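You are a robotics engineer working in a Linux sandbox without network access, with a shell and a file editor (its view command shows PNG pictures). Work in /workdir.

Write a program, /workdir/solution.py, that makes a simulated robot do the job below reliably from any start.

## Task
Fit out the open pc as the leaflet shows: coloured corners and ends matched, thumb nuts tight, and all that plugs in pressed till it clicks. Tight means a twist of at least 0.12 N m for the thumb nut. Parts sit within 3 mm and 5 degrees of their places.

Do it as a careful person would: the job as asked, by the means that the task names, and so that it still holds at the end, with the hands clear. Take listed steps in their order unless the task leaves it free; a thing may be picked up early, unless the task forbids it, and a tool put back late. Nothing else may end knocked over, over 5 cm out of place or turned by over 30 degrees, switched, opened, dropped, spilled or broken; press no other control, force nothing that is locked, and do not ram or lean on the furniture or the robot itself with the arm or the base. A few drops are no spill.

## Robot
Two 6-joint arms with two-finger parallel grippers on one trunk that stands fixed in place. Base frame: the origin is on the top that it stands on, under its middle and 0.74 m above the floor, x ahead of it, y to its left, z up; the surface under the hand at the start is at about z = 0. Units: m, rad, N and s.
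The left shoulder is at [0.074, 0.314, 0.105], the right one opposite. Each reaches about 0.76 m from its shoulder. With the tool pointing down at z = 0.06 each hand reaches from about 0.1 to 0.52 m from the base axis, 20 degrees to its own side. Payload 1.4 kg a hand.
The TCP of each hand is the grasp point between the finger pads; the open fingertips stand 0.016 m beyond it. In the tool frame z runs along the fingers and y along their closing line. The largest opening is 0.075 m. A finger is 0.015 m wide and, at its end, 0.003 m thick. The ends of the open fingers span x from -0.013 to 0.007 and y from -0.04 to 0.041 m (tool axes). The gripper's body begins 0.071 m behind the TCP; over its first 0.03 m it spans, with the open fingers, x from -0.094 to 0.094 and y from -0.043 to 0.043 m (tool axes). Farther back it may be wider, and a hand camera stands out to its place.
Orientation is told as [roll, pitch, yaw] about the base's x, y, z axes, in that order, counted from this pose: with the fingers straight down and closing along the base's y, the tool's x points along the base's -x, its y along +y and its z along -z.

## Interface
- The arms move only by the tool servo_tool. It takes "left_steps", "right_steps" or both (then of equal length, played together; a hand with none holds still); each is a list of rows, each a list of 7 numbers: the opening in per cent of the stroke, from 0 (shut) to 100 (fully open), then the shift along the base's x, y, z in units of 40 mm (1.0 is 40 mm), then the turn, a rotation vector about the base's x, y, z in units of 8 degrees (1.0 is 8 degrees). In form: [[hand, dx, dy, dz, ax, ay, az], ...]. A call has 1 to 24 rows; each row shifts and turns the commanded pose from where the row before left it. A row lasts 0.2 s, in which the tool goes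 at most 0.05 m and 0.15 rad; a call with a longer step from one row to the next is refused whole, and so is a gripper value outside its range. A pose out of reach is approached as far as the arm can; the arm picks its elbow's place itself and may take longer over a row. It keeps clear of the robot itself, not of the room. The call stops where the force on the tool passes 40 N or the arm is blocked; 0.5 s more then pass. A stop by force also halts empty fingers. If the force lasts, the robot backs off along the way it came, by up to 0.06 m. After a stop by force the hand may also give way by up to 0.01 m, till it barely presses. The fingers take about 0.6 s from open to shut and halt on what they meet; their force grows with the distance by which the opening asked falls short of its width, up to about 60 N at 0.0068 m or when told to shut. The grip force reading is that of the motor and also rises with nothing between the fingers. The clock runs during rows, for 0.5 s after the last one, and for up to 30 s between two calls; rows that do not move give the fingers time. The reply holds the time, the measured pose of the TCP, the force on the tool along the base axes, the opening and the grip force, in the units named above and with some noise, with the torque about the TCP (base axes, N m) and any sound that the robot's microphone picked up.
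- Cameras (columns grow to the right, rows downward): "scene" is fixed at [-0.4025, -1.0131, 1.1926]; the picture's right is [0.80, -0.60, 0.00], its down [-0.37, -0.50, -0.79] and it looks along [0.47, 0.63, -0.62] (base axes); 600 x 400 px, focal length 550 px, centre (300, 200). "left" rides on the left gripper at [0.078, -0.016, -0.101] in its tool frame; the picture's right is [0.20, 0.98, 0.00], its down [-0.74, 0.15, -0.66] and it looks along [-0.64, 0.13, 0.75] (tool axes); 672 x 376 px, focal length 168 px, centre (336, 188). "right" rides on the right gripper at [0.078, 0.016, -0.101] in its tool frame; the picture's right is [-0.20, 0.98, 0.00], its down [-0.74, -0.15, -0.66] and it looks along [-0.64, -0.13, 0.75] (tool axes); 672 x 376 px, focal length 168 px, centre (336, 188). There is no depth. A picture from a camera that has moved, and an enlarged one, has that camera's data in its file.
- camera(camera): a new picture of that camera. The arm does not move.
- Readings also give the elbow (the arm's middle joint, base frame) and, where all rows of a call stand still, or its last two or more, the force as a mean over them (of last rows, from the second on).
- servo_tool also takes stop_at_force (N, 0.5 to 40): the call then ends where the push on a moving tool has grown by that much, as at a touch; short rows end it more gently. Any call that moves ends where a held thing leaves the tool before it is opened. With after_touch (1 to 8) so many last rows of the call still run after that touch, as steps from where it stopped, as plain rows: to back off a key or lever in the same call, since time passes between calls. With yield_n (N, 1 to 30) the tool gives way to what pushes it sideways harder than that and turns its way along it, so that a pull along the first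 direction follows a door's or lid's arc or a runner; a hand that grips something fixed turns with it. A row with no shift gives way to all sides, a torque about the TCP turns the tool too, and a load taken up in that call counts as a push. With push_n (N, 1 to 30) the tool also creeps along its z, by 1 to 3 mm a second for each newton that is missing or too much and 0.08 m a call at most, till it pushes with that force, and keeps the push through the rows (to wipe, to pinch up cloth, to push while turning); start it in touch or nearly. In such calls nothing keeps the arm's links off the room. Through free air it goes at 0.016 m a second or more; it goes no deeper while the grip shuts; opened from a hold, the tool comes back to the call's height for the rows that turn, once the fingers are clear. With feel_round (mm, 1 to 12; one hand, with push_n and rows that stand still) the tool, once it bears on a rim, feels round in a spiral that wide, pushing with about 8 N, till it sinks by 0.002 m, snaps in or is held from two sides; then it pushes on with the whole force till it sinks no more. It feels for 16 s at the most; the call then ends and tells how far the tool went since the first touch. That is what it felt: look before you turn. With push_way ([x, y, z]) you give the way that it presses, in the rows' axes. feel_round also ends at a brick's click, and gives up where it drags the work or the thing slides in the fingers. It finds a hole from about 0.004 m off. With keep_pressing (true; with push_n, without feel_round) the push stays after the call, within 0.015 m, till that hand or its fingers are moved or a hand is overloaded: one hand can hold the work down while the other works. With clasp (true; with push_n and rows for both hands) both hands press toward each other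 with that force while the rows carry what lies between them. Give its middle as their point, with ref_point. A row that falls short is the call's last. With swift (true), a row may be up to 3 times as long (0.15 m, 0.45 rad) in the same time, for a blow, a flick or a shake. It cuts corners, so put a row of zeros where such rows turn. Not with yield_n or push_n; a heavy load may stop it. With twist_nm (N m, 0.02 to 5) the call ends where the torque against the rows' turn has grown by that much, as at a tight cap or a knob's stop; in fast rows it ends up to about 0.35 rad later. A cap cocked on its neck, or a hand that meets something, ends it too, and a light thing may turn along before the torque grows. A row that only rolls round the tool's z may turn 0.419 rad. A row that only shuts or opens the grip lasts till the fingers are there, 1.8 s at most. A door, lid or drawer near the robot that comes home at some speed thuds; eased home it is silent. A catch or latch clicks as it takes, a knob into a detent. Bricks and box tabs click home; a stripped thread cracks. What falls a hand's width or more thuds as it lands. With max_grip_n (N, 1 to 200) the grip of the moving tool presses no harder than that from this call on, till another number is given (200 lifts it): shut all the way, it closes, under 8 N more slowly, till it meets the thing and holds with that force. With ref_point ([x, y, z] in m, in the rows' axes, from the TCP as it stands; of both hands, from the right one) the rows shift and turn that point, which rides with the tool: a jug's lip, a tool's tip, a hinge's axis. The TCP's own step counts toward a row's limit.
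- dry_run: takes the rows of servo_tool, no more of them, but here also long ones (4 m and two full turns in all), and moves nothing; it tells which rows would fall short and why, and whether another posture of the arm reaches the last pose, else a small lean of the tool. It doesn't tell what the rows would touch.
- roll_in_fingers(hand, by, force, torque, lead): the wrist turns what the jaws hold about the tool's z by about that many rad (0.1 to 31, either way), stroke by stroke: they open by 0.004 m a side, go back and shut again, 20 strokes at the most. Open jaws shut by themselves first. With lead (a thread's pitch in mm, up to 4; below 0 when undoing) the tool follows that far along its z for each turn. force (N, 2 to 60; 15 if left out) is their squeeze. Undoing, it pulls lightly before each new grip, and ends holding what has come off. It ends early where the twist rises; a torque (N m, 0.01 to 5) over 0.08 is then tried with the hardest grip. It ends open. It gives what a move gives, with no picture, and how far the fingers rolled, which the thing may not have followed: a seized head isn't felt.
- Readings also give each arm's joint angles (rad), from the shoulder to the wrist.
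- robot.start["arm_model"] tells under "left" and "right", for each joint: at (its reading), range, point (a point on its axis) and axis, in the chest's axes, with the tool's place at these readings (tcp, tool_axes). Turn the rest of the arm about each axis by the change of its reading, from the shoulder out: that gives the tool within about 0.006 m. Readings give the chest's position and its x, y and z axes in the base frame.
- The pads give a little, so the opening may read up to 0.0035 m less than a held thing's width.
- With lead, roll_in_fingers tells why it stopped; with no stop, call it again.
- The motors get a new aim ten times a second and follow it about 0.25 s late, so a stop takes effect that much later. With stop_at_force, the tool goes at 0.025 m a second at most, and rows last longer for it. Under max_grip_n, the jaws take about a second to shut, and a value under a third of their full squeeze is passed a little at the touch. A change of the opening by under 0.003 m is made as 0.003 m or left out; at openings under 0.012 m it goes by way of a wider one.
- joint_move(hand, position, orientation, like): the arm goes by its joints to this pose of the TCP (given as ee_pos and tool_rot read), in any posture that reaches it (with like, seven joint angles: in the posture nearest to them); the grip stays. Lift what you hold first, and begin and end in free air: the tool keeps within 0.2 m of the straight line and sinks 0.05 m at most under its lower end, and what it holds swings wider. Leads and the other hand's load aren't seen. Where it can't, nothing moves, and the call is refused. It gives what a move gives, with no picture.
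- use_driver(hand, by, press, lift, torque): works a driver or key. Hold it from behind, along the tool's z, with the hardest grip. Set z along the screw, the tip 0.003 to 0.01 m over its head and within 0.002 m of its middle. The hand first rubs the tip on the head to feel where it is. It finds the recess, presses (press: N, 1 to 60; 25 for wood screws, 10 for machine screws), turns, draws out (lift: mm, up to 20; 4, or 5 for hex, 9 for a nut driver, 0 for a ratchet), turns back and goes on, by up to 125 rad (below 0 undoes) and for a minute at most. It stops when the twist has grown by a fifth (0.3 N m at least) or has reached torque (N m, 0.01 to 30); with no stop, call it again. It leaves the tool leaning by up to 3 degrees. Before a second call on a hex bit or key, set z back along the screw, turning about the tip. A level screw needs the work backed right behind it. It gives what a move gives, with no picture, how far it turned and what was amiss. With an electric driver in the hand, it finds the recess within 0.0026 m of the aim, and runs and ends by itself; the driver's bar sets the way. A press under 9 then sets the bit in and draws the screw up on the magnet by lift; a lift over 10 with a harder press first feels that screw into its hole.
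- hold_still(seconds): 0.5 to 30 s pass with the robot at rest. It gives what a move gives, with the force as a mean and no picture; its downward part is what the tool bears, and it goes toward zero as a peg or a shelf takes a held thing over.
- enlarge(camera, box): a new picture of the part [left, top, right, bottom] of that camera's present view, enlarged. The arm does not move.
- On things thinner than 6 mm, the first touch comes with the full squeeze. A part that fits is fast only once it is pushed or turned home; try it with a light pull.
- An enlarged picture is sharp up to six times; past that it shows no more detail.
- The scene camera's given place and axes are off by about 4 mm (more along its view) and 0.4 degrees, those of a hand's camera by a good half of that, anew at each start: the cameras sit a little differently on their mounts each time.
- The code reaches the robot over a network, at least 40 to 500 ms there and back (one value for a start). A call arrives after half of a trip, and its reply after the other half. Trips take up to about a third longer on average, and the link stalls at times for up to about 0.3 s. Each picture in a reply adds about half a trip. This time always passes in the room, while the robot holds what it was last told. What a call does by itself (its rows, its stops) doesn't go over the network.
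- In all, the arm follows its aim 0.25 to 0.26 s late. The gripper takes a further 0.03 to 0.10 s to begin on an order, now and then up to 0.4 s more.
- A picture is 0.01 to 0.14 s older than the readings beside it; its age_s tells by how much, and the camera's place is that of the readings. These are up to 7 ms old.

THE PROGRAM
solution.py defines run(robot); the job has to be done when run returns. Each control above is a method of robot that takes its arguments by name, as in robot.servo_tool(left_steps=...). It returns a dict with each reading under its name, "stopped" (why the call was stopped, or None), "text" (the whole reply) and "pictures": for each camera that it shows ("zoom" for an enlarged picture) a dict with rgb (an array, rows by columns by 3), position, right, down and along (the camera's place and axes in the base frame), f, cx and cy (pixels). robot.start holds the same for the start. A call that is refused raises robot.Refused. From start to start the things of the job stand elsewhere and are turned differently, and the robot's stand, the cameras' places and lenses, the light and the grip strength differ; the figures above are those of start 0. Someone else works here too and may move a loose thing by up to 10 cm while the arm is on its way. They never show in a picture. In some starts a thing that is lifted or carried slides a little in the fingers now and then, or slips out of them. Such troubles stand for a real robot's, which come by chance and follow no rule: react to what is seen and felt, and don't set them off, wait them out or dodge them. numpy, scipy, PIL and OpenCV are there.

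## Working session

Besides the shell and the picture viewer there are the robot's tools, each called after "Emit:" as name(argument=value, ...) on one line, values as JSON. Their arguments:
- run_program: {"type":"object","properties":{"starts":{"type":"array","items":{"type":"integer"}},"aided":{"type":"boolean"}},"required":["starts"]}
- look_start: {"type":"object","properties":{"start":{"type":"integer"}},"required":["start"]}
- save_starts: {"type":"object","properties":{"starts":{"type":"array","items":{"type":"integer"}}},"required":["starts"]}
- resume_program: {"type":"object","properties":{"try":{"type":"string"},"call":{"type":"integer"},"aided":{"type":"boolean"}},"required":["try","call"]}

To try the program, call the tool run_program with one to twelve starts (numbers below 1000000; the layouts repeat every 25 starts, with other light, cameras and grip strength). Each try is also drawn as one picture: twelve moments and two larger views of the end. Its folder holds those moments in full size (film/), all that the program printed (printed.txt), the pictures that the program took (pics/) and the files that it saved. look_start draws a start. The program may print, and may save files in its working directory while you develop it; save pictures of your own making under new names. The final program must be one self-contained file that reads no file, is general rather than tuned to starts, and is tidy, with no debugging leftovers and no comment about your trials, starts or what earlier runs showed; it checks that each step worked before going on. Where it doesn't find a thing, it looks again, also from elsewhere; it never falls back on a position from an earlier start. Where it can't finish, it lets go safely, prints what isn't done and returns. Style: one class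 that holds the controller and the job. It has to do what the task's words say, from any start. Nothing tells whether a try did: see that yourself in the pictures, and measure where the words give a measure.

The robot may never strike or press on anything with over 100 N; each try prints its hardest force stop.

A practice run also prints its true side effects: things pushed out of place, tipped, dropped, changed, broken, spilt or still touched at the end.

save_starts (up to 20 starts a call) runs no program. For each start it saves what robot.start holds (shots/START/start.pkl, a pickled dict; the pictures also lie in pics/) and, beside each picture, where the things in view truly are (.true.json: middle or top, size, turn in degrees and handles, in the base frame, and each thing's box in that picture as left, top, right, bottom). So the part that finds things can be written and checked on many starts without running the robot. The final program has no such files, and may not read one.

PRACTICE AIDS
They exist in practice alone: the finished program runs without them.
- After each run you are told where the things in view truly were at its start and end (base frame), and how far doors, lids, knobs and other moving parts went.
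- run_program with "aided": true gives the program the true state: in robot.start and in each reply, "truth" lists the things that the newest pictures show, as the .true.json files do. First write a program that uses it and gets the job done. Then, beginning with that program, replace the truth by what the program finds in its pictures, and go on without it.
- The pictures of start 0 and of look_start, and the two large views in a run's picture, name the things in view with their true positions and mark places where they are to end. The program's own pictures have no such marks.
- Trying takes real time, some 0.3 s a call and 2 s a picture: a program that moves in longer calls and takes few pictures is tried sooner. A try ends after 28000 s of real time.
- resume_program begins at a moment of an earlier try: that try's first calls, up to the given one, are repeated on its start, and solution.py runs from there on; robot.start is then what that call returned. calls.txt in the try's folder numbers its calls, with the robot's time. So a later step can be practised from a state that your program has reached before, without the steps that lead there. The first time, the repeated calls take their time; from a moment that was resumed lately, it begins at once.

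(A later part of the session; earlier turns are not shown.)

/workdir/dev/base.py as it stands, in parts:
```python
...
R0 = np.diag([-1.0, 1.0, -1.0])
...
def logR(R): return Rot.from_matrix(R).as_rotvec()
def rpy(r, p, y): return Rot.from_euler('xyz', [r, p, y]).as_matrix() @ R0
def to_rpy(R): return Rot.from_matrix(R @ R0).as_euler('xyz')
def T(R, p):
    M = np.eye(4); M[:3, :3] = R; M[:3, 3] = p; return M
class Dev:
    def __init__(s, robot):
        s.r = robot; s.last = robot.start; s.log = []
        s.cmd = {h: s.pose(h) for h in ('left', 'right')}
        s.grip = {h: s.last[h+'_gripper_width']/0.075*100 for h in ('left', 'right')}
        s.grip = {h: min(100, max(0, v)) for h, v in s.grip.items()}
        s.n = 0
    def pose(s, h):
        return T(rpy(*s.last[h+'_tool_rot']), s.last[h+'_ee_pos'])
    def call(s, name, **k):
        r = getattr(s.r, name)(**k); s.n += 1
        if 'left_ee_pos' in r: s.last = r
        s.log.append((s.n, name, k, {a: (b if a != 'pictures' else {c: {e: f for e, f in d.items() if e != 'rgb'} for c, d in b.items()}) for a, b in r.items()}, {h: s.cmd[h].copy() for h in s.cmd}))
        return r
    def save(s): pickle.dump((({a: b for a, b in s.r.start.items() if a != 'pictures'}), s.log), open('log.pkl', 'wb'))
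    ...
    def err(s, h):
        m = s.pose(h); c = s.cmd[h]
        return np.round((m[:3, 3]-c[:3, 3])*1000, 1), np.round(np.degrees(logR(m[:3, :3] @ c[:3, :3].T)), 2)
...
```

Emit:
run_program(starts=[0])

```text
start 0: the program ran to its end; ended at 10 s after 12 calls; force stops 0; side effects: none; picture: runs/004_start0/film.png
truly, at the start (base frame, m): processor middle [0.266, -0.085, 0.023], turned -94.0 degrees; large heat sink middle [0.41, -0.112, 0.018], turned -90.0 degrees; white case fan middle [0.254, -0.191, 0.036], turned -94.0 degrees; power supply middle [0.502, -0.119, 0.028], turned -2.0 degrees; thumb nut middle [0.201, 0.102, 0.008], turned 88.0 degrees; thumb nut middle [0.42, -0.264, 0.008], turned -79.0 degrees; thumb nut middle [0.107, 0.056, 0.008], turned -118.0 degrees; small heat sink middle [0.383, -0.207, 0.01], turned -91.0 degrees; memory module middle [0.212, 0.428, 0.029], turned -93.0 degrees; memory module middle [0.256, 0.425, 0.029], turned -93.0 degrees; graphics card middle [0.352, 0.421, 0.043], turned -93.0 degrees; network card middle [0.573, 0.384, 0.006], turned 8.0 degrees; disk drive middle [0.4, 0.418, 0.046], turned -93.0 degrees; disk drive middle [0.445, 0.415, 0.046], turned -93.0 degrees; plus key cap middle [0.424, -0.331, 0.006], turned -82.0 degrees; num lock key cap middle [0.348, -0.334, 0.006], turned -108.0 degrees
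truly, at the end (base frame, m): processor middle [0.266, -0.085, 0.023], turned -94.0 degrees; large heat sink middle [0.41, -0.112, 0.018], turned -90.0 degrees; white case fan middle [0.254, -0.191, 0.036], turned -94.0 degrees; power supply middle [0.502, -0.119, 0.028], turned -2.0 degrees; thumb nut middle [0.201, 0.102, 0.008], turned 88.0 degrees; thumb nut middle [0.42, -0.264, 0.008], turned -79.0 degrees; thumb nut middle [0.107, 0.056, 0.008], turned -118.0 degrees; red cooler fan middle [0.616, -0.173, 0.008], turned 65.0 degrees; small heat sink middle [0.383, -0.207, 0.01], turned -91.0 degrees; memory module middle [0.212, 0.428, 0.029], turned -93.0 degrees; memory module middle [0.256, 0.425, 0.029], turned -93.0 degrees; graphics card middle [0.352, 0.421, 0.043], turned -93.0 degrees; network card middle [0.573, 0.384, 0.006], turned 8.0 degrees; disk drive middle [0.4, 0.418, 0.046], turned -93.0 degrees; disk drive middle [0.445, 0.415, 0.046], turned -93.0 degrees; plus key cap middle [0.424, -0.331, 0.006], turned -82.0 degrees
time_s: 1.5
left_ee_pos: [0.2147, 0.5122, 0.1782]
left_tool_rot: [0.005, 0.0, 0.004]
left_wrist_force: [-0.4, -2.0, -1.3]
left_ft_torque: [0.04, -0.01, 0.0]
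left_gripper_width: 0.075
left_finger_force: 0.1
left_joint angles: [-0.817, 0.087, 0.0, 1.522, 1.529, 1.574, -0.813]
left_elbow: [0.0889, 0.3308, 0.3681]
left hand out of reach, approached as far as the arm can: row 4 (row 4: joint 4 at its end (1 is at the shoulder); short by 0.022 m and 0.0 rad)
right_ee_pos: [0.3973, -0.2965, 0.1184]
right_tool_rot: [0.004, 0.035, 0.0]
right_wrist_force: [0.2, 0.0, 0.7]
right_ft_torque: [0.01, 0.01, 0.03]
right_gripper_width: 0.075
right_finger_force: 0.0
right_joint angles: [0.007, 0.464, 0.0, 1.285, 1.429, 1.567, 0.007]
right_elbow: [0.198, -0.299, 0.3409]
left joints allow a turn about the tool's z of: [1.222, -3.142]
chest position: [-0.0002, -0.0001, 0.1051]
chest axes: [[1.0, 0.0, 0.0], [0.0, 1.0, 0.0], [0.0, 0.0, 1.0]] dict_keys(['stopped', 'text', 'time_s', 'left_ee_pos', 'left_tool_rot', 'left_wrist_force', 'left_ft_torque', 'left_gripper_width', 'left_finger_force', 'left_joint angles', 'left_elbow', 'left hand out of reach, approached as far as the arm can', 'right_ee_pos', 'right_tool_rot', 'right_wrist_force', 'right_ft_torque', 'right_gripper_width', 'right_finger_force', 'right_joint angles', 'right_elbow', "left joints allow a turn about the tool's z of", 'chest position', 'chest axes', 'pictures']) dict_keys([])
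(array([ -0.6,  -0.2, -21.8]), array([0.29, 0.  , 0.23]))
(array([-70.5, 140.6, -24.1]), array([-0.29, -0.17,  0.11]))
dict_keys(['stopped', 'text', 'taken', 'pictures']) taken
dict_keys(['stopped', 'text', '2.35 times; it has an f, cx and cy of its own', 'pictures']) 2.35 times; it has an f, cx and cy of its own
dict_keys(['stopped', 'text', '5.37 times; it has an f, cx and cy of its own', 'pictures']) 5.37 times; it has an f, cx and cy of its own
dict_keys(['stopped', 'text', '5.37 times; it has an f, cx and cy of its own', 'pictures']) 5.37 times; it has an f, cx and cy of its own
dict_keys(['stopped', 'text', '5.37 times; it has an f, cx and cy of its own', 'pictures']) 5.37 times; it has an f, cx and cy of its own
dict_keys(['stopped', 'text', '5.37 times; it has an f, cx and cy of its own', 'pictures']) 5.37 times; it has an f, cx and cy of its own
(array([-71.2, 142.7, -24.4]), array([-0.16,  0.11,  0.16]))
every row is in reach
```

```bash
cd /workdir; d=$(ls -d runs/* | tail -1); cat $d/printed.txt | cut -c1-600; cat $d/calls.txt; ls $d $d/pics
```

```text
time_s: 1.5
left_ee_pos: [0.2147, 0.5122, 0.1782]
left_tool_rot: [0.005, 0.0, 0.004]
left_wrist_force: [-0.4, -2.0, -1.3]
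left_ft_torque: [0.04, -0.01, 0.0]
left_gripper_width: 0.075
left_finger_force: 0.1
left_joint angles: [-0.817, 0.087, 0.0, 1.522, 1.529, 1.574, -0.813]
left_elbow: [0.0889, 0.3308, 0.3681]
left hand out of reach, approached as far as the arm can: row 4 (row 4: joint 4 at its end (1 is at the shoulder); short by 0.022 m and 0.0 rad)
right_ee_pos: [0.3973, -0.2965, 0.1184]
right_tool_rot: [0.004, 0.035, 0.0]
right_wrist_force: [0.2, 0.0, 0.7]
right_ft_torque: [0.01, 0.01, 0.03]
right_gripper_width: 0.075
right_finger_force: 0.0
right_joint angles: [0.007, 0.464, 0.0, 1.285, 1.429, 1.567, 0.007]
right_elbow: [0.198, -0.299, 0.3409]
left joints allow a turn about the tool's z of: [1.222, -3.142]
chest position: [-0.0002, -0.0001, 0.1051]
chest axes: [[1.0, 0.0, 0.0], [0.0, 1.0, 0.0], [0.0, 0.0, 1.0]] dict_keys(['stopped', 'text', 'time_s', 'left_ee_pos', 'left_tool_rot', 'left_wrist_force', 'left_ft_torque', 'left_gripper_width', 'left_finger_force', 'left_joint angles', 'left_elbow', 'left hand out of reach, approached as far as the arm can', 'right_ee_pos', 'right_tool_rot', 'right_wrist_force', 'right_ft_torque', 'right_gripper_width', 'right_finger_force', 'right_joint angles', 'right_elbow', "left joints allow a turn about the tool's z of", 'chest position', 'chest axes', 'pictures']) dict_keys([])
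(array([ -0.6,  -0.2, -21.8]), array([0.29, 0.  , 0.23]))
(array([-70.5, 140.6, -24.1]), array([-0.29, -0.17,  0.11]))
dict_keys(['stopped', 'text', 'taken', 'pictures']) taken
dict_keys(['stopped', 'text', '2.35 times; it has an f, cx and cy of its own', 'pictures']) 2.35 times; it has an f, cx and cy of its own
dict_keys(['stopped', 'text', '5.37 times; it has an f, cx and cy of its own', 'pictures']) 5.37 times; it has an f, cx and cy of its own
dict_keys(['stopped', 'text', '5.37 times; it has an f, cx and cy of its own', 'pictures']) 5.37 times; it has an f, cx and cy of its own
dict_keys(['stopped', 'text', '5.37 times; it has an f, cx and cy of its own', 'pictures']) 5.37 times; it has an f, cx and cy of its own
dict_keys(['stopped', 'text', '5.37 times; it has an f, cx and cy of its own', 'pictures']) 5.37 times; it has an f, cx and cy of its own
(array([-71.2, 142.7, -24.4]), array([-0.16,  0.11,  0.16]))
every row is in reach
1 1.5 s servo_tool
2 4.0 s servo_tool
3 4.3 s camera
4 4.7 s enlarge
5 5.0 s enlarge
6 5.4 s enlarge
7 5.8 s enlarge
8 6.2 s enlarge
9 8.9 s servo_tool
10 9.2 s camera
11 9.5 s enlarge
12 9.9 s dry_run
runs/004_start0:
calls.txt
film
film.png
log.pkl
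pics
printed.txt
solution.py

runs/004_start0/pics:
000_left.json
000_left.png
000_right.json
000_right.png
000_scene.json
000_scene.png
003_left.json
003_left.png
004_zoom.json
004_zoom.png
005_zoom.json
005_zoom.png
007_zoom.json
007_zoom.png
008_zoom.json
008_zoom.png
009_zoom.json
009_zoom.png
011_left.json
011_left.png
012_zoom.json
012_zoom.png
```

```bash
cd /workdir; cat > /tmp/k.py <<'EOF'
import pickle,numpy as np
from scipy.spatial.transform import Rotation as Rot
np.set_printoptions(precision=4,suppress=True,linewidth=150)
def rv(v): return Rot.from_rotvec(np.asarray(v, float)).as_matrix()
for h in ('left','right'):
  out=[]
  for s in range(20):
    m=pickle.load(open(f'shots/{s}/start.pkl','rb'))['arm_model'][h]
    q0=np.array([0,0,0,np.pi/2,np.pi/2,np.pi/2,0]); 
    R=np.eye(3); p=np.zeros(3); pts=[];ax=[]
    for i in range(7):
        a=np.array(m['axis'][i]); c=np.array(m['point'][i])
        if i==2: continue
        a/=np.linalg.norm(a)
        pts.append(R@c+p); ax.append(R@a)
        Ri=rv(a*(q0[i]-m['at'][i])); p=R@(c-Ri@c)+p; R=R@Ri
    out.append(np.vstack(pts+ax+[R@np.array(m['tcp'])+p, (R@np.array(m['tool_axes']).T).T]))
  out=np.array(out); print(h); print(np.hstack([out.mean(0),out.std(0)]))
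EOF
python3 /tmp/k.py
```

```text
left
[[ 0.06    0.3    -0.0409  0.      0.      0.    ]
 [ 0.08    0.3     0.      0.      0.      0.    ]
 [ 0.08    0.3     0.264   0.      0.      0.    ]
 [ 0.325   0.3     0.324   0.      0.      0.    ]
 [ 0.3645  0.3     0.25    0.      0.      0.    ]
 [ 0.325   0.3     0.2147  0.      0.      0.    ]
 [ 0.      0.     -1.      0.      0.      0.    ]
 [-0.      1.      0.      0.0001  0.      0.    ]
 [-0.      1.      0.      0.0001  0.      0.    ]
 [-0.      1.      0.      0.0001  0.      0.    ]
 [ 1.      0.      0.      0.      0.0001  0.0001]
 [ 0.     -0.      1.      0.0001  0.0001  0.    ]
 [ 0.281   0.3     0.0838  0.      0.      0.    ]
 [-1.     -0.0001 -0.      0.      0.0001  0.0001]
 [-0.      1.      0.      0.0001  0.      0.0001]
 [-0.      0.     -1.      0.0001  0.0001  0.    ]]
right
[[ 0.06   -0.3    -0.0409  0.      0.      0.    ]
 [ 0.08   -0.3     0.      0.      0.      0.    ]
 [ 0.08   -0.3     0.264   0.      0.      0.    ]
 [ 0.325  -0.3     0.324   0.      0.      0.    ]
 [ 0.3645 -0.3     0.25    0.      0.      0.    ]
 [ 0.325  -0.3     0.2147  0.      0.      0.    ]
 [ 0.      0.      1.      0.      0.      0.    ]
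 [-0.      1.      0.      0.      0.      0.    ]
 [-0.      1.     -0.      0.      0.      0.    ]
 [-0.      1.      0.      0.      0.      0.    ]
 [-1.     -0.     -0.      0.      0.      0.0001]
 [ 0.      0.     -1.      0.0001  0.0001  0.    ]
 [ 0.281  -0.3     0.0837  0.      0.      0.    ]
 [-1.     -0.     -0.      0.      0.0001  0.0001]
 [-0.      1.      0.      0.0001  0.      0.0001]
 [ 0.      0.     -1.      0.0001  0.0001  0.    ]]
```

```bash
cd /workdir
python3 - <<'EOF'
s=open('/workdir/dev/base.py').read()
s=s.replace("class Dev:", '''LO = np.array([-2.58309, -1.53589, 0.03491, -1.53589, 0.03491, -2.05949])
HI = np.array([3.01942, 2.05949, 3.05433, 1.53589, 3.10669, 2.05949])
def Ry(a): c, s = math.cos(a), math.sin(a); return np.array([[c, 0, s], [0, 1, 0], [-s, 0, c]])
def Rx(a): c, s = math.cos(a), math.sin(a); return np.array([[1, 0, 0], [0, c, -s], [0, s, c]])
def Rz(a): c, s = math.cos(a), math.sin(a); return np.array([[c, -s, 0], [s, c, 0], [0, 0, 1]])
def fk(h, q):
    g = 1 if h == 'left' else -1
    R = Rz(-g*q[0]); p = np.array([0.06, g*0.3, 0.105]) + R@[0.02, 0, 0]
    R = R@Ry(q[1]); p = p+R@[0, 0, 0.264]
    R = R@Ry(q[2]-math.pi/2); p = p+R@[0.245, 0, 0.06]
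    R = R@Ry(q[3]-math.pi/2); p = p+R@[0, 0, -0.074]
    R = R@Rx(g*(q[4]-math.pi/2))@Rz(g*q[5]); p = p+R@[-0.044, 0, -0.1662]
    return T(R@R0, p)
def ik(h, M):
    g = 1 if h == 'left' else -1
    R = M[:3, :3]; W = M[:3, 3]-R@[0.044, 0, 0.1662]-[0.06, g*0.3, 0.105]
    a = math.atan2(W[1], W[0]); A = Rz(-a); W = A@W; B = A@R@R0
    pitch = math.atan2(B[0, 2], B[2, 2]); side = -math.asin(max(-1, min(1, B[1, 2]))); roll = math.atan2(B[1, 0], B[1, 1])
    x = W[0]-0.02+0.074*math.sin(pitch); z = W[2]+0.074*math.cos(pitch)
    L1, L2 = 0.264, math.hypot(0.245, 0.06); D = math.hypot(x, z)
    c = (D*D-L1*L1-L2*L2)/(2*L1*L2)
    if abs(c) > 1: return None
    e = math.acos(c); q2 = math.atan2(x, z)-math.atan2(L2*math.sin(e), L1+L2*c); q3 = e+math.atan2(0.06, 0.245)
    return np.array([-g*a, q2, q3, pitch+math.pi-q2-q3, math.pi/2+g*side, g*roll])
def margin(h, M):
    q = ik(h, M)
    return -9 if q is None else min((q-LO).min(), (HI-q).min())
class Dev:''')
s+='''    def q(s, h): return np.delete(np.array(s.last[h+'_joint angles']), 2)
    def go(s, h, R, p, grip=None, step=0.04, turn=0.13, still=0, **k):
        M = T(R, p); q1 = ik(h, M); q0 = ik(h, s.cmd[h])
        assert margin(h, M) > 0, (p, q1)
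        n = 1
        while True:
            P = [fk(h, q0+(q1-q0)*i/n) for i in range(n+1)]
            D = [(b[:3, 3]-a[:3, 3], logR(b[:3, :3]@a[:3, :3].T)) for a, b in zip(P, P[1:])]
            if max(max(np.linalg.norm(d)/step, np.linalg.norm(w)/turn) for d, w in D) <= 1: break
            n += 1
        if grip is not None: s.grip[h] = grip
        rows = [[s.grip[h], *(d/0.04).tolist(), *(w/math.radians(8)).tolist()] for d, w in D] + [[s.grip[h], 0, 0, 0, 0, 0, 0]]*still
        s.cmd[h] = M
        for i in range(0, len(rows), 24):
            r = s.call('servo_tool', **{h+'_steps': rows[i:i+24]}, **k)
            if r['stopped'] or 'out of reach' in r['text']: print('STOPPED', r['stopped'], r['text']); break
        return r
    def ez(s, h, u, v, k=6):
        return s.call('enlarge', camera=h, box=[u-336/k, v-188/k, u+336/k, v+188/k])
'''
open('/workdir/dev/base.py','w').write(s)
EOF
cat > /tmp/t.py <<'EOF'
import sys; sys.path.insert(0,'/workdir/dev')
from base import *
np.set_printoptions(precision=4,suppress=True)
for s in (0,1,3):
  d=pickle.load(open(f'/workdir/shots/{s}/start.pkl','rb'))
  for h in('left','right'):
    q=np.delete(d[h+'_joint angles'],2); M=fk(h,q); print(M[:3,3]-d[h+'_ee_pos'], to_rpy(M[:3,:3])-d[h+'_tool_rot'], ik(h,M)-q)
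rng=np.random.default_rng(0)
e=0
for i in range(1000):
    q=np.array([rng.uniform(-1,1),rng.uniform(0,1),rng.uniform(.5,2),rng.uniform(-1,1.5),rng.uniform(.5,2.5),rng.uniform(-2,2)])
    for h in('left','right'):
        e=max(e,abs(fk(h,ik(h,fk(h,q)))-fk(h,q)).max())
print(e)
EOF
python3 /tmp/t.py
cat > exp/e2.py <<'EOF'
def run(robot):
    d = Dev(robot); h='left'
    r = d.go(h, rpy(0,-0.3,0), [0.25,0.45,0.2]); print(d.err(h))
    r = d.go(h, rpy(0,-0.3,0), [0.40,0.14,0.2]); print(d.err(h))
    r = d.call('camera', camera=h)
    d.ez(h,336,75,2.5)
    r = d.go(h, rpy(0,-1.1,0), [0.36,0.12,0.22]); print(d.err(h))
    r = d.call('camera', camera=h)
    d.ez(h,336,75,2.5)
    for u in (260,340,420):
        for v in (40,100,160):
            d.ez(h,u,v,6)
    d.save()
EOF
cat dev/base.py exp/e2.py > solution.py
```

```text
[-0. -0.  0.] [ 0.001 -0.     0.   ] [-0.  0.  0. -0.  0. -0.]
[-0.0001 -0.     -0.0001] [-0.0005  0.0014 -0.    ] [ 0. -0.  0.  0.  0.  0.]
[ 0.      0.0002 -0.0001] [-0.0006  0.0004  0.    ] [ 0.  0. -0. -0.  0.  0.]
[ 0.0001 -0.0001  0.0001] [ 0.0005 -0.0001 -0.0011] [ 0.  0. -0.  0.  0.  0.]
[ 0.     -0.0002 -0.0001] [-0.0002  0.0011 -0.001 ] [-0.  0.  0. -0.  0. -0.]
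[ 0.0003 -0.0001 -0.0001] [-0.0005 -0.0006 -0.    ] [ 0.  0.  0. -0.  0.  0.]
5.707240235963695e-16
```

Emit:
run_program(starts=[0])

```text
start 0: the program crashed; ended at 5 s after 4 calls; force stops 0; side effects: none; picture: runs/005_start0/film.png
truly, at the start (base frame, m): processor middle [0.266, -0.085, 0.023], turned -94.0 degrees; large heat sink middle [0.41, -0.112, 0.018], turned -90.0 degrees; white case fan middle [0.254, -0.191, 0.036], turned -94.0 degrees; power supply middle [0.502, -0.119, 0.028], turned -2.0 degrees; thumb nut middle [0.201, 0.102, 0.008], turned 88.0 degrees; thumb nut middle [0.42, -0.264, 0.008], turned -79.0 degrees; thumb nut middle [0.107, 0.056, 0.008], turned -118.0 degrees; small heat sink middle [0.383, -0.207, 0.01], turned -91.0 degrees; memory module middle [0.212, 0.428, 0.029], turned -93.0 degrees; memory module middle [0.256, 0.425, 0.029], turned -93.0 degrees; graphics card middle [0.352, 0.421, 0.043], turned -93.0 degrees; network card middle [0.573, 0.384, 0.006], turned 8.0 degrees; disk drive middle [0.4, 0.418, 0.046], turned -93.0 degrees; disk drive middle [0.445, 0.415, 0.046], turned -93.0 degrees; plus key cap middle [0.424, -0.331, 0.006], turned -82.0 degrees; num lock key cap middle [0.348, -0.334, 0.006], turned -108.0 degrees
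truly, at the end (base frame, m): processor middle [0.266, -0.085, 0.023], turned -94.0 degrees; large heat sink middle [0.41, -0.112, 0.018], turned -90.0 degrees; white case fan middle [0.254, -0.191, 0.036], turned -94.0 degrees; power supply middle [0.502, -0.119, 0.028], turned -2.0 degrees; thumb nut middle [0.201, 0.102, 0.008], turned 88.0 degrees; thumb nut middle [0.42, -0.264, 0.008], turned -79.0 degrees; thumb nut middle [0.107, 0.056, 0.008], turned -118.0 degrees; red cooler fan middle [0.616, -0.173, 0.008], turned 65.0 degrees; small heat sink middle [0.383, -0.207, 0.01], turned -91.0 degrees; memory module middle [0.212, 0.428, 0.029], turned -93.0 degrees; memory module middle [0.256, 0.425, 0.029], turned -93.0 degrees; graphics card middle [0.352, 0.421, 0.043], turned -93.0 degrees; network card middle [0.573, 0.384, 0.006], turned 8.0 degrees; disk drive middle [0.4, 0.418, 0.046], turned -93.0 degrees; disk drive middle [0.445, 0.415, 0.046], turned -93.0 degrees; plus key cap middle [0.424, -0.331, 0.006], turned -82.0 degrees
(array([-0.7,  2.1, -1.2]), array([ 0.38,  0.17, -0.28]))
(array([ 0. , -0.5,  0.2]), array([-0.22,  0.11, -0.18]))
Traceback (most recent call last):
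  File "solution.py", line 94, in run
    d.ez(h,336,75,2.5)
    ~~~~^^^^^^^^^^^^^^
  File "solution.py", line 88, in ez
    return s.call('enlarge', camera=h, box=[u-336/k, v-188/k, u+336/k, v+188/k])
           ~~~~~~^^^^^^^^^^^^^^^^^^^^^^^^^^^^^^^^^^^^^^^^^^^^^^^^^^^^^^^^^^^^^^^
  File "solution.py", line 47, in call
    r = getattr(s.r, name)(**k); s.n += 1
Refused: -0.20000000000000284 is not a number from 0 to 376
```

```bash
cd /workdir; d=$(ls -d runs/* | tail -1); cat $d/printed.txt | cut -c1-600; ls $d/pics/*.png
```

```text
(array([-0.7,  2.1, -1.2]), array([ 0.38,  0.17, -0.28]))
(array([ 0. , -0.5,  0.2]), array([-0.22,  0.11, -0.18]))
Traceback (most recent call last):
  File "solution.py", line 94, in run
    d.ez(h,336,75,2.5)
    ~~~~^^^^^^^^^^^^^^
  File "solution.py", line 88, in ez
    return s.call('enlarge', camera=h, box=[u-336/k, v-188/k, u+336/k, v+188/k])
           ~~~~~~^^^^^^^^^^^^^^^^^^^^^^^^^^^^^^^^^^^^^^^^^^^^^^^^^^^^^^^^^^^^^^^
  File "solution.py", line 47, in call
    r = getattr(s.r, name)(**k); s.n += 1
Refused: -0.20000000000000284 is not a number from 0 to 376
runs/005_start0/pics/000_left.png
runs/005_start0/pics/000_right.png
runs/005_start0/pics/000_scene.png
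runs/005_start0/pics/003_left.png
```

```bash
cd /workdir; python3 - <<'EOF'
s=open('dev/base.py').read()
s=s.replace("""        return s.call('enlarge', camera=h, box=[u-336/k, v-188/k, u+336/k, v+188/k])""","""        u = min(max(u, 336/k+.01), 672-336/k-.01); v = min(max(v, 188/k+.01), 376-188/k-.01)
        return s.call('enlarge', camera=h, box=[u-336/k, v-188/k, u+336/k, v+188/k])""")
open('dev/base.py','w').write(s)
EOF
cat dev/base.py exp/e2.py > solution.py
```

```text
(no output)
```

Emit:
run_program(starts=[0])

```text
start 0: the program ran to its end; ended at 12 s after 16 calls; force stops 0; side effects: none; picture: runs/006_start0/film.png
truly, at the start (base frame, m): processor middle [0.266, -0.085, 0.023], turned -94.0 degrees; large heat sink middle [0.41, -0.112, 0.018], turned -90.0 degrees; white case fan middle [0.254, -0.191, 0.036], turned -94.0 degrees; power supply middle [0.502, -0.119, 0.028], turned -2.0 degrees; thumb nut middle [0.201, 0.102, 0.008], turned 88.0 degrees; thumb nut middle [0.42, -0.264, 0.008], turned -79.0 degrees; thumb nut middle [0.107, 0.056, 0.008], turned -118.0 degrees; small heat sink middle [0.383, -0.207, 0.01], turned -91.0 degrees; memory module middle [0.212, 0.428, 0.029], turned -93.0 degrees; memory module middle [0.256, 0.425, 0.029], turned -93.0 degrees; graphics card middle [0.352, 0.421, 0.043], turned -93.0 degrees; network card middle [0.573, 0.384, 0.006], turned 8.0 degrees; disk drive middle [0.4, 0.418, 0.046], turned -93.0 degrees; disk drive middle [0.445, 0.415, 0.046], turned -93.0 degrees; plus key cap middle [0.424, -0.331, 0.006], turned -82.0 degrees; num lock key cap middle [0.348, -0.334, 0.006], turned -108.0 degrees
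truly, at the end (base frame, m): processor middle [0.266, -0.085, 0.023], turned -94.0 degrees; large heat sink middle [0.41, -0.112, 0.018], turned -90.0 degrees; white case fan middle [0.254, -0.191, 0.036], turned -94.0 degrees; power supply middle [0.502, -0.119, 0.028], turned -2.0 degrees; thumb nut middle [0.201, 0.102, 0.008], turned 88.0 degrees; thumb nut middle [0.42, -0.264, 0.008], turned -79.0 degrees; thumb nut middle [0.107, 0.056, 0.008], turned -118.0 degrees; red cooler fan middle [0.616, -0.173, 0.008], turned 65.0 degrees; small heat sink middle [0.383, -0.207, 0.01], turned -91.0 degrees; memory module middle [0.212, 0.428, 0.029], turned -93.0 degrees; memory module middle [0.256, 0.425, 0.029], turned -93.0 degrees; graphics card middle [0.352, 0.421, 0.043], turned -93.0 degrees; network card middle [0.573, 0.384, 0.006], turned 8.0 degrees; disk drive middle [0.4, 0.418, 0.046], turned -93.0 degrees; disk drive middle [0.445, 0.415, 0.046], turned -93.0 degrees; plus key cap middle [0.424, -0.331, 0.006], turned -82.0 degrees
(array([-0.9,  2. , -1.2]), array([-0.  ,  0.17,  0.23]))
(array([-0.2, -0.2, -0.3]), array([-0.27,  0.11, -0.2 ]))
(array([ 0.3,  0.1, -1. ]), array([-0.  ,  0.11,  0.11]))
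```

```bash
cd /workdir; d=$(ls -d runs/* | tail -1); ls $d/pics/*.png | xargs -n1 basename | tr '\n' ' '; cat > dev/mont.py <<'EOF'
import sys,cv2,numpy as np
# usage: mont.py out cols scale files...
out,cols,sc=sys.argv[1],int(sys.argv[2]),float(sys.argv[3])
ims=[]
for f in sys.argv[4:]:
    im=cv2.imread(f)
    if im.shape[:2]==(376,672): im=im[::-1,::-1].copy()
    im=cv2.resize(im,None,fx=sc,fy=sc,interpolation=cv2.INTER_AREA if sc<1 else cv2.INTER_CUBIC)
    cv2.putText(im,f.split('/')[-1][:-4],(4,14),0,0.45,(0,255,255),1); ims.append(im)
H=max(i.shape[0] for i in ims);W=max(i.shape[1] for i in ims)
ims=[cv2.copyMakeBorder(i,0,H-i.shape[0],0,W-i.shape[1],0) for i in ims]
while len(ims)%cols: ims.append(np.zeros_like(ims[0]))
cv2.imwrite(out,np.vstack([np.hstack(ims[i:i+cols]) for i in range(0,len(ims),cols)]))
EOF
python3 dev/mont.py /tmp/a.png 2 1 $(ls $d/pics/*.png | tail -n +4 | head -4)
```

```text
000_left.png 000_right.png 000_scene.png 003_left.png 004_zoom.png 007_left.png 008_zoom.png 009_zoom.png 010_zoom.png 011_zoom.png 012_zoom.png 013_zoom.png 014_zoom.png 015_zoom.png 016_zoom.png 017_zoom.png 
```

View /tmp/a.png

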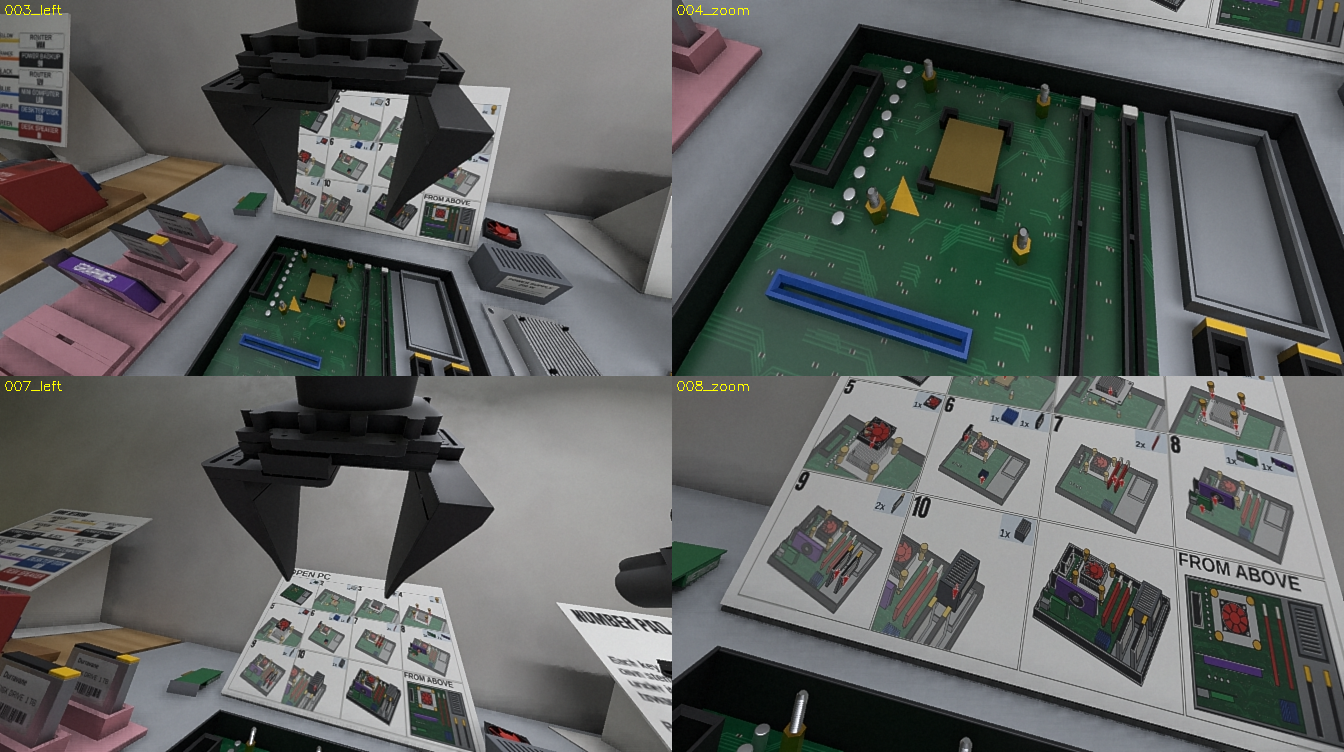

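```bash
cd /workdir; d=runs/006_start0/pics; python3 dev/mont.py /tmp/a.png 3 1 $d/017_zoom.png $d/014_zoom.png $d/011_zoom.png $d/016_zoom.png $d/013_zoom.png $d/010_zoom.png $d/015_zoom.png $d/012_zoom.png $d/009_zoom.png
```

```text
(no output)
```

View /tmp/a.png

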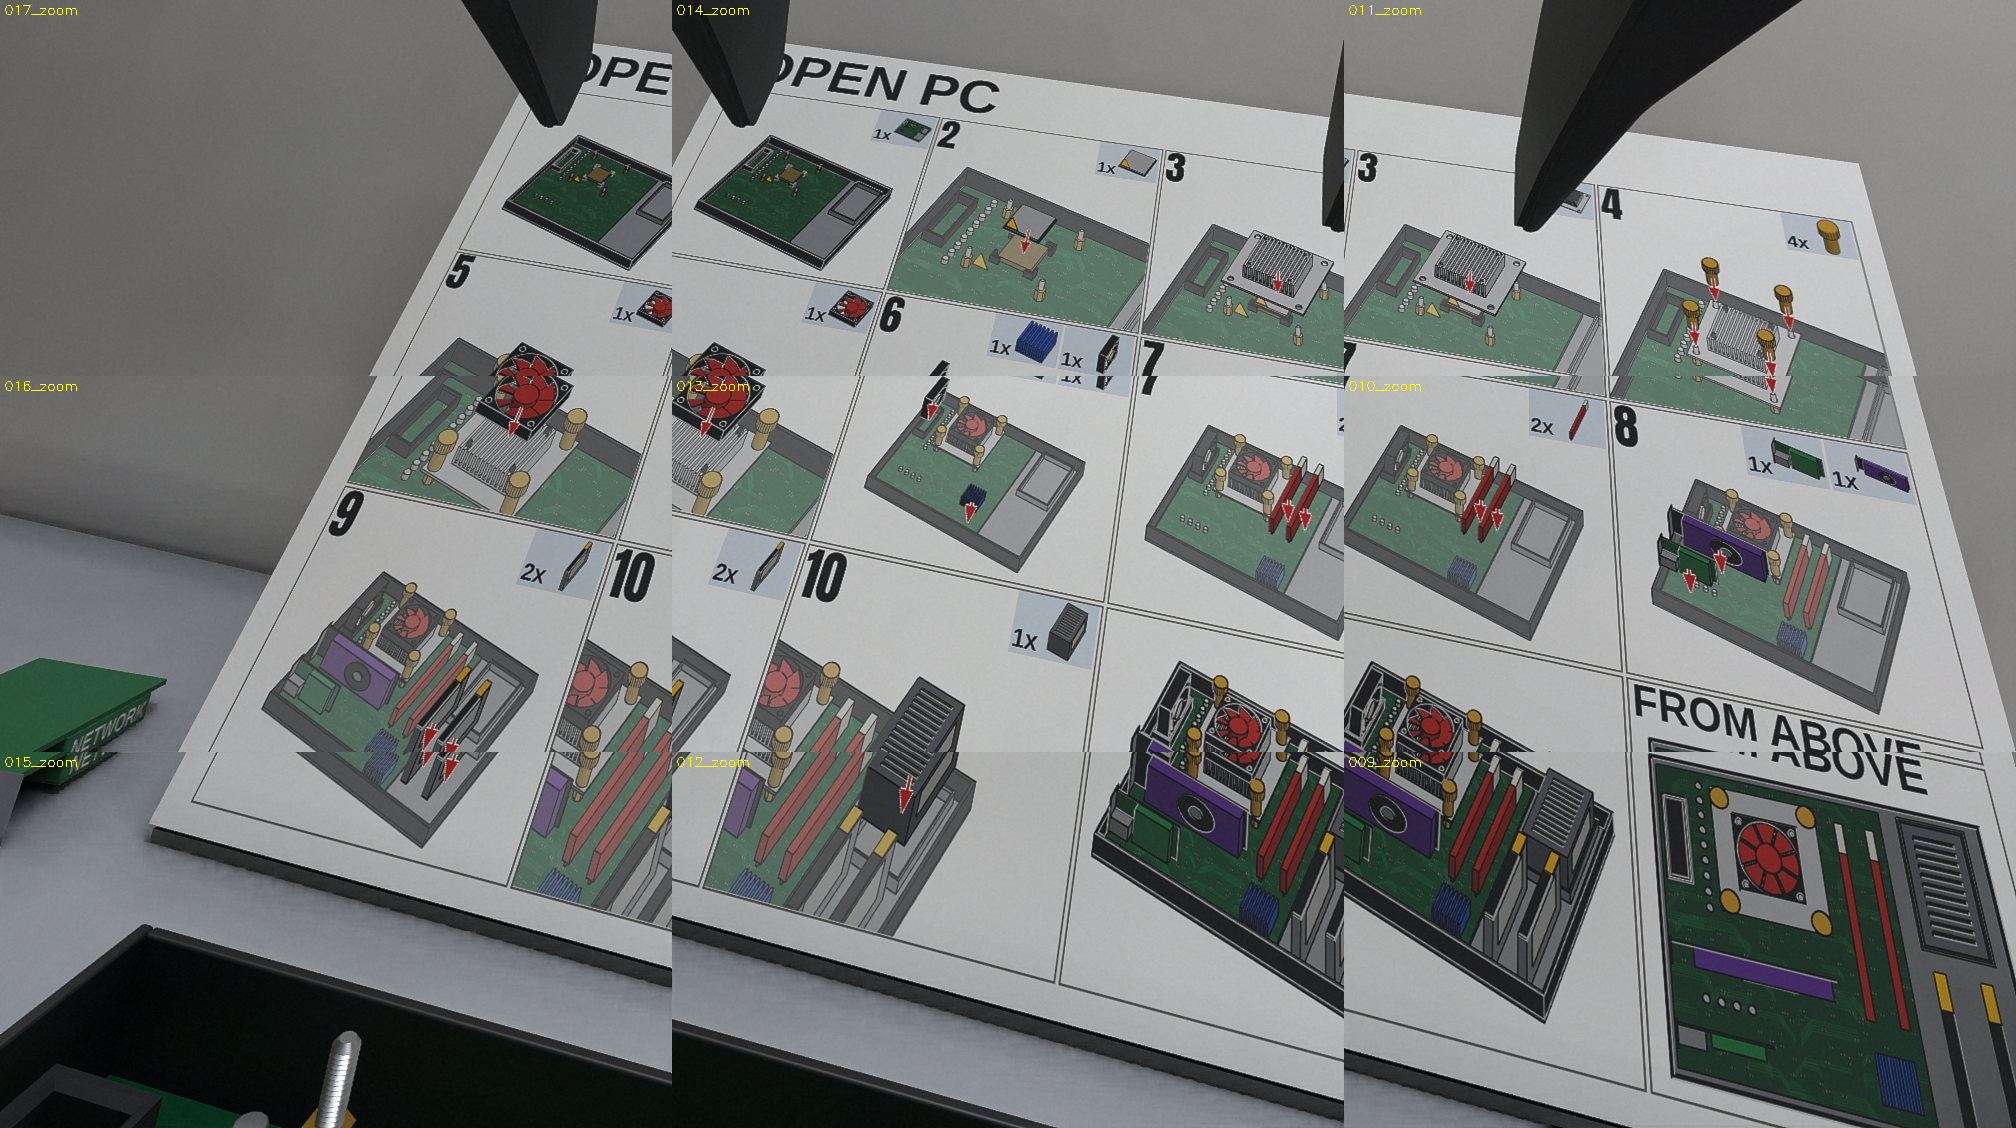

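```bash
cd /workdir
cat >> dev/base.py <<'EOF'
    def campose(s, h):
        p = s.r.start['pictures'][h]; M = T(rpy(*s.r.start[h+'_tool_rot']), s.r.start[h+'_ee_pos'])
        return np.linalg.inv(M) @ T(np.array([p['right'], p['down'], p['along']]).T, p['position'])
    def aim(s, h, X, yaw, tilt, dist, v=75, zmin=0.09):
        C = s.campose(h); R = Rz(yaw)@Ry(-tilt)@R0
        ray = C[:3, :3]@np.array([0, (v-188)/168.4, 1.0]); ray /= np.linalg.norm(ray)
        while True:
            p = np.asarray(X)-R@(C[:3, 3]+ray*dist)
            if p[2] >= zmin: break
            dist += 0.005
        return R, p
    def shot(s, h, X, k):
        M = s.pose(h)@s.campose(h); d = np.linalg.inv(M)@[*X, 1]
        return s.ez(h, 336+168.4*d[0]/d[2], 188+168.4*d[1]/d[2], k)
    def high(s, h):
        q = ik(h, s.cmd[h]); M = s.cmd[h]; g = 1 if h == 'left' else -1
        a = -g*q[0]; b = np.array([0.06, g*0.3, 0])
        s.go(h, Rz(a)@Ry(-0.5)@R0, b+[0.3*math.cos(a), 0.3*math.sin(a), 0.24])
EOF
cat > exp/e3.py <<'EOF'
def run(robot):
    d = Dev(robot); h='left'
    d.go('left', rpy(0,-0.3,0), [0.25,0.45,0.2]); d.go('right', rpy(0,-0.3,0), [0.35,-0.3,0.2])
    for X,yaw,tilt,dist,v in [([0.37,0.12,0.0],-0.3,0.2,0.28,75),([0.37,0.12,0.0],-1.4,0.2,0.28,75),([0.37,0.12,0.0],0.6,0.5,0.26,75),([0.37,0.12,0.0],-0.2,0.9,0.28,75),([0.37,0.12,0.0],-1.2,0.9,0.28,75),([0.37,0.12,0.0],-2.0,0.3,0.26,75)]:
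        R,p=d.aim(h,X,yaw,tilt,dist,v,0.12)
        if margin(h,T(R,p))<0.01: print('no',yaw,tilt,p,ik(h,T(R,p))); continue
        d.go(h,R,p,still=2); d.call('camera',camera=h); print('view',d.n,yaw,tilt)
        for dx in (-0.07,0,0.07):
            for dy in (-0.085,0,0.085): d.shot(h,[0.37+dx,0.12+dy,0.01],5)
    d.high(h)
    d.go(h, rpy(0,-1.5,0), [0.46,0.13,0.16]); d.call('camera',camera=h); print('leaflet',d.n)
    for z,x in ((0.05,0.55),(0.12,0.575),(0.19,0.60)):
        for y in (0.27,0.17,0.07,-0.02): d.shot(h,[x,y,z],6)
    d.save()
EOF
cat dev/base.py exp/e3.py > solution.py
```

```text
(no output)
```

Emit:
run_program(starts=[0])

```text
start 0: the program ran to its end; ended at 42 s after 61 calls; force stops 0; side effects: none; picture: runs/007_start0/film.png
truly, at the start (base frame, m): processor middle [0.266, -0.085, 0.023], turned -94.0 degrees; large heat sink middle [0.41, -0.112, 0.018], turned -90.0 degrees; white case fan middle [0.254, -0.191, 0.036], turned -94.0 degrees; power supply middle [0.502, -0.119, 0.028], turned -2.0 degrees; thumb nut middle [0.201, 0.102, 0.008], turned 88.0 degrees; thumb nut middle [0.42, -0.264, 0.008], turned -79.0 degrees; thumb nut middle [0.107, 0.056, 0.008], turned -118.0 degrees; small heat sink middle [0.383, -0.207, 0.01], turned -91.0 degrees; memory module middle [0.212, 0.428, 0.029], turned -93.0 degrees; memory module middle [0.256, 0.425, 0.029], turned -93.0 degrees; graphics card middle [0.352, 0.421, 0.043], turned -93.0 degrees; network card middle [0.573, 0.384, 0.006], turned 8.0 degrees; disk drive middle [0.4, 0.418, 0.046], turned -93.0 degrees; disk drive middle [0.445, 0.415, 0.046], turned -93.0 degrees; plus key cap middle [0.424, -0.331, 0.006], turned -82.0 degrees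; num lock key cap middle [0.348, -0.334, 0.006], turned -108.0 degrees
truly, at the end (base frame, m): large heat sink middle [0.41, -0.112, 0.018], turned -90.0 degrees; white case fan middle [0.254, -0.191, 0.036], turned -94.0 degrees; power supply middle [0.502, -0.119, 0.028], turned -2.0 degrees; thumb nut middle [0.201, 0.102, 0.008], turned 88.0 degrees; thumb nut middle [0.42, -0.264, 0.008], turned -79.0 degrees; thumb nut middle [0.107, 0.056, 0.008], turned -118.0 degrees; red cooler fan middle [0.616, -0.173, 0.008], turned 65.0 degrees; small heat sink middle [0.383, -0.207, 0.01], turned -91.0 degrees; memory module middle [0.212, 0.428, 0.029], turned -93.0 degrees; memory module middle [0.256, 0.425, 0.029], turned -93.0 degrees; network card middle [0.573, 0.384, 0.006], turned 8.0 degrees; disk drive middle [0.4, 0.418, 0.046], turned -93.0 degrees; disk drive middle [0.445, 0.415, 0.046], turned -93.0 degrees; open pc middle [0.368, 0.12, 0.02], turned -90.0 degrees; leaflet middle [0.65, 0.109, 0.133], turned -91.0 degrees; num lock key cap middle [0.348, -0.334, 0.006], turned -108.0 degrees
view 4 -0.3 0.2
no -1.4 0.2 [0.38060237 0.11409242 0.18264669] [ 0.54604152  0.42520794  1.05408543  1.52989712  1.4204564  -0.84397252]
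view 15 0.6 0.5
view 26 -0.2 0.9
view 37 -1.2 0.9
no -2.0 0.3 [0.38006965 0.11809778 0.16425512] [ 0.49761079  0.39397613  1.17174183  1.55473354  1.27151974 -1.49920175]
leaflet 49
```

```bash
cd /workdir; d=$(ls -d runs/* | tail -1); ls $d/pics/*.png | xargs -n1 basename | tr '\n' ' '; python3 dev/mont.py /tmp/a.png 3 1 $(ls $d/pics/*left.png | tail -n +2)
```

```text
000_left.png 000_right.png 000_scene.png 005_left.png 006_zoom.png 007_zoom.png 008_zoom.png 009_zoom.png 010_zoom.png 011_zoom.png 012_zoom.png 013_zoom.png 014_zoom.png 017_left.png 018_zoom.png 019_zoom.png 020_zoom.png 021_zoom.png 022_zoom.png 023_zoom.png 024_zoom.png 025_zoom.png 026_zoom.png 029_left.png 030_zoom.png 031_zoom.png 032_zoom.png 033_zoom.png 034_zoom.png 035_zoom.png 036_zoom.png 037_zoom.png 038_zoom.png 041_left.png 042_zoom.png 043_zoom.png 044_zoom.png 045_zoom.png 046_zoom.png 047_zoom.png 048_zoom.png 049_zoom.png 050_zoom.png 054_left.png 055_zoom.png 056_zoom.png 057_zoom.png 058_zoom.png 059_zoom.png 060_zoom.png 062_zoom.png 063_zoom.png 064_zoom.png 065_zoom.png 066_zoom.png 067_zoom.png 
```

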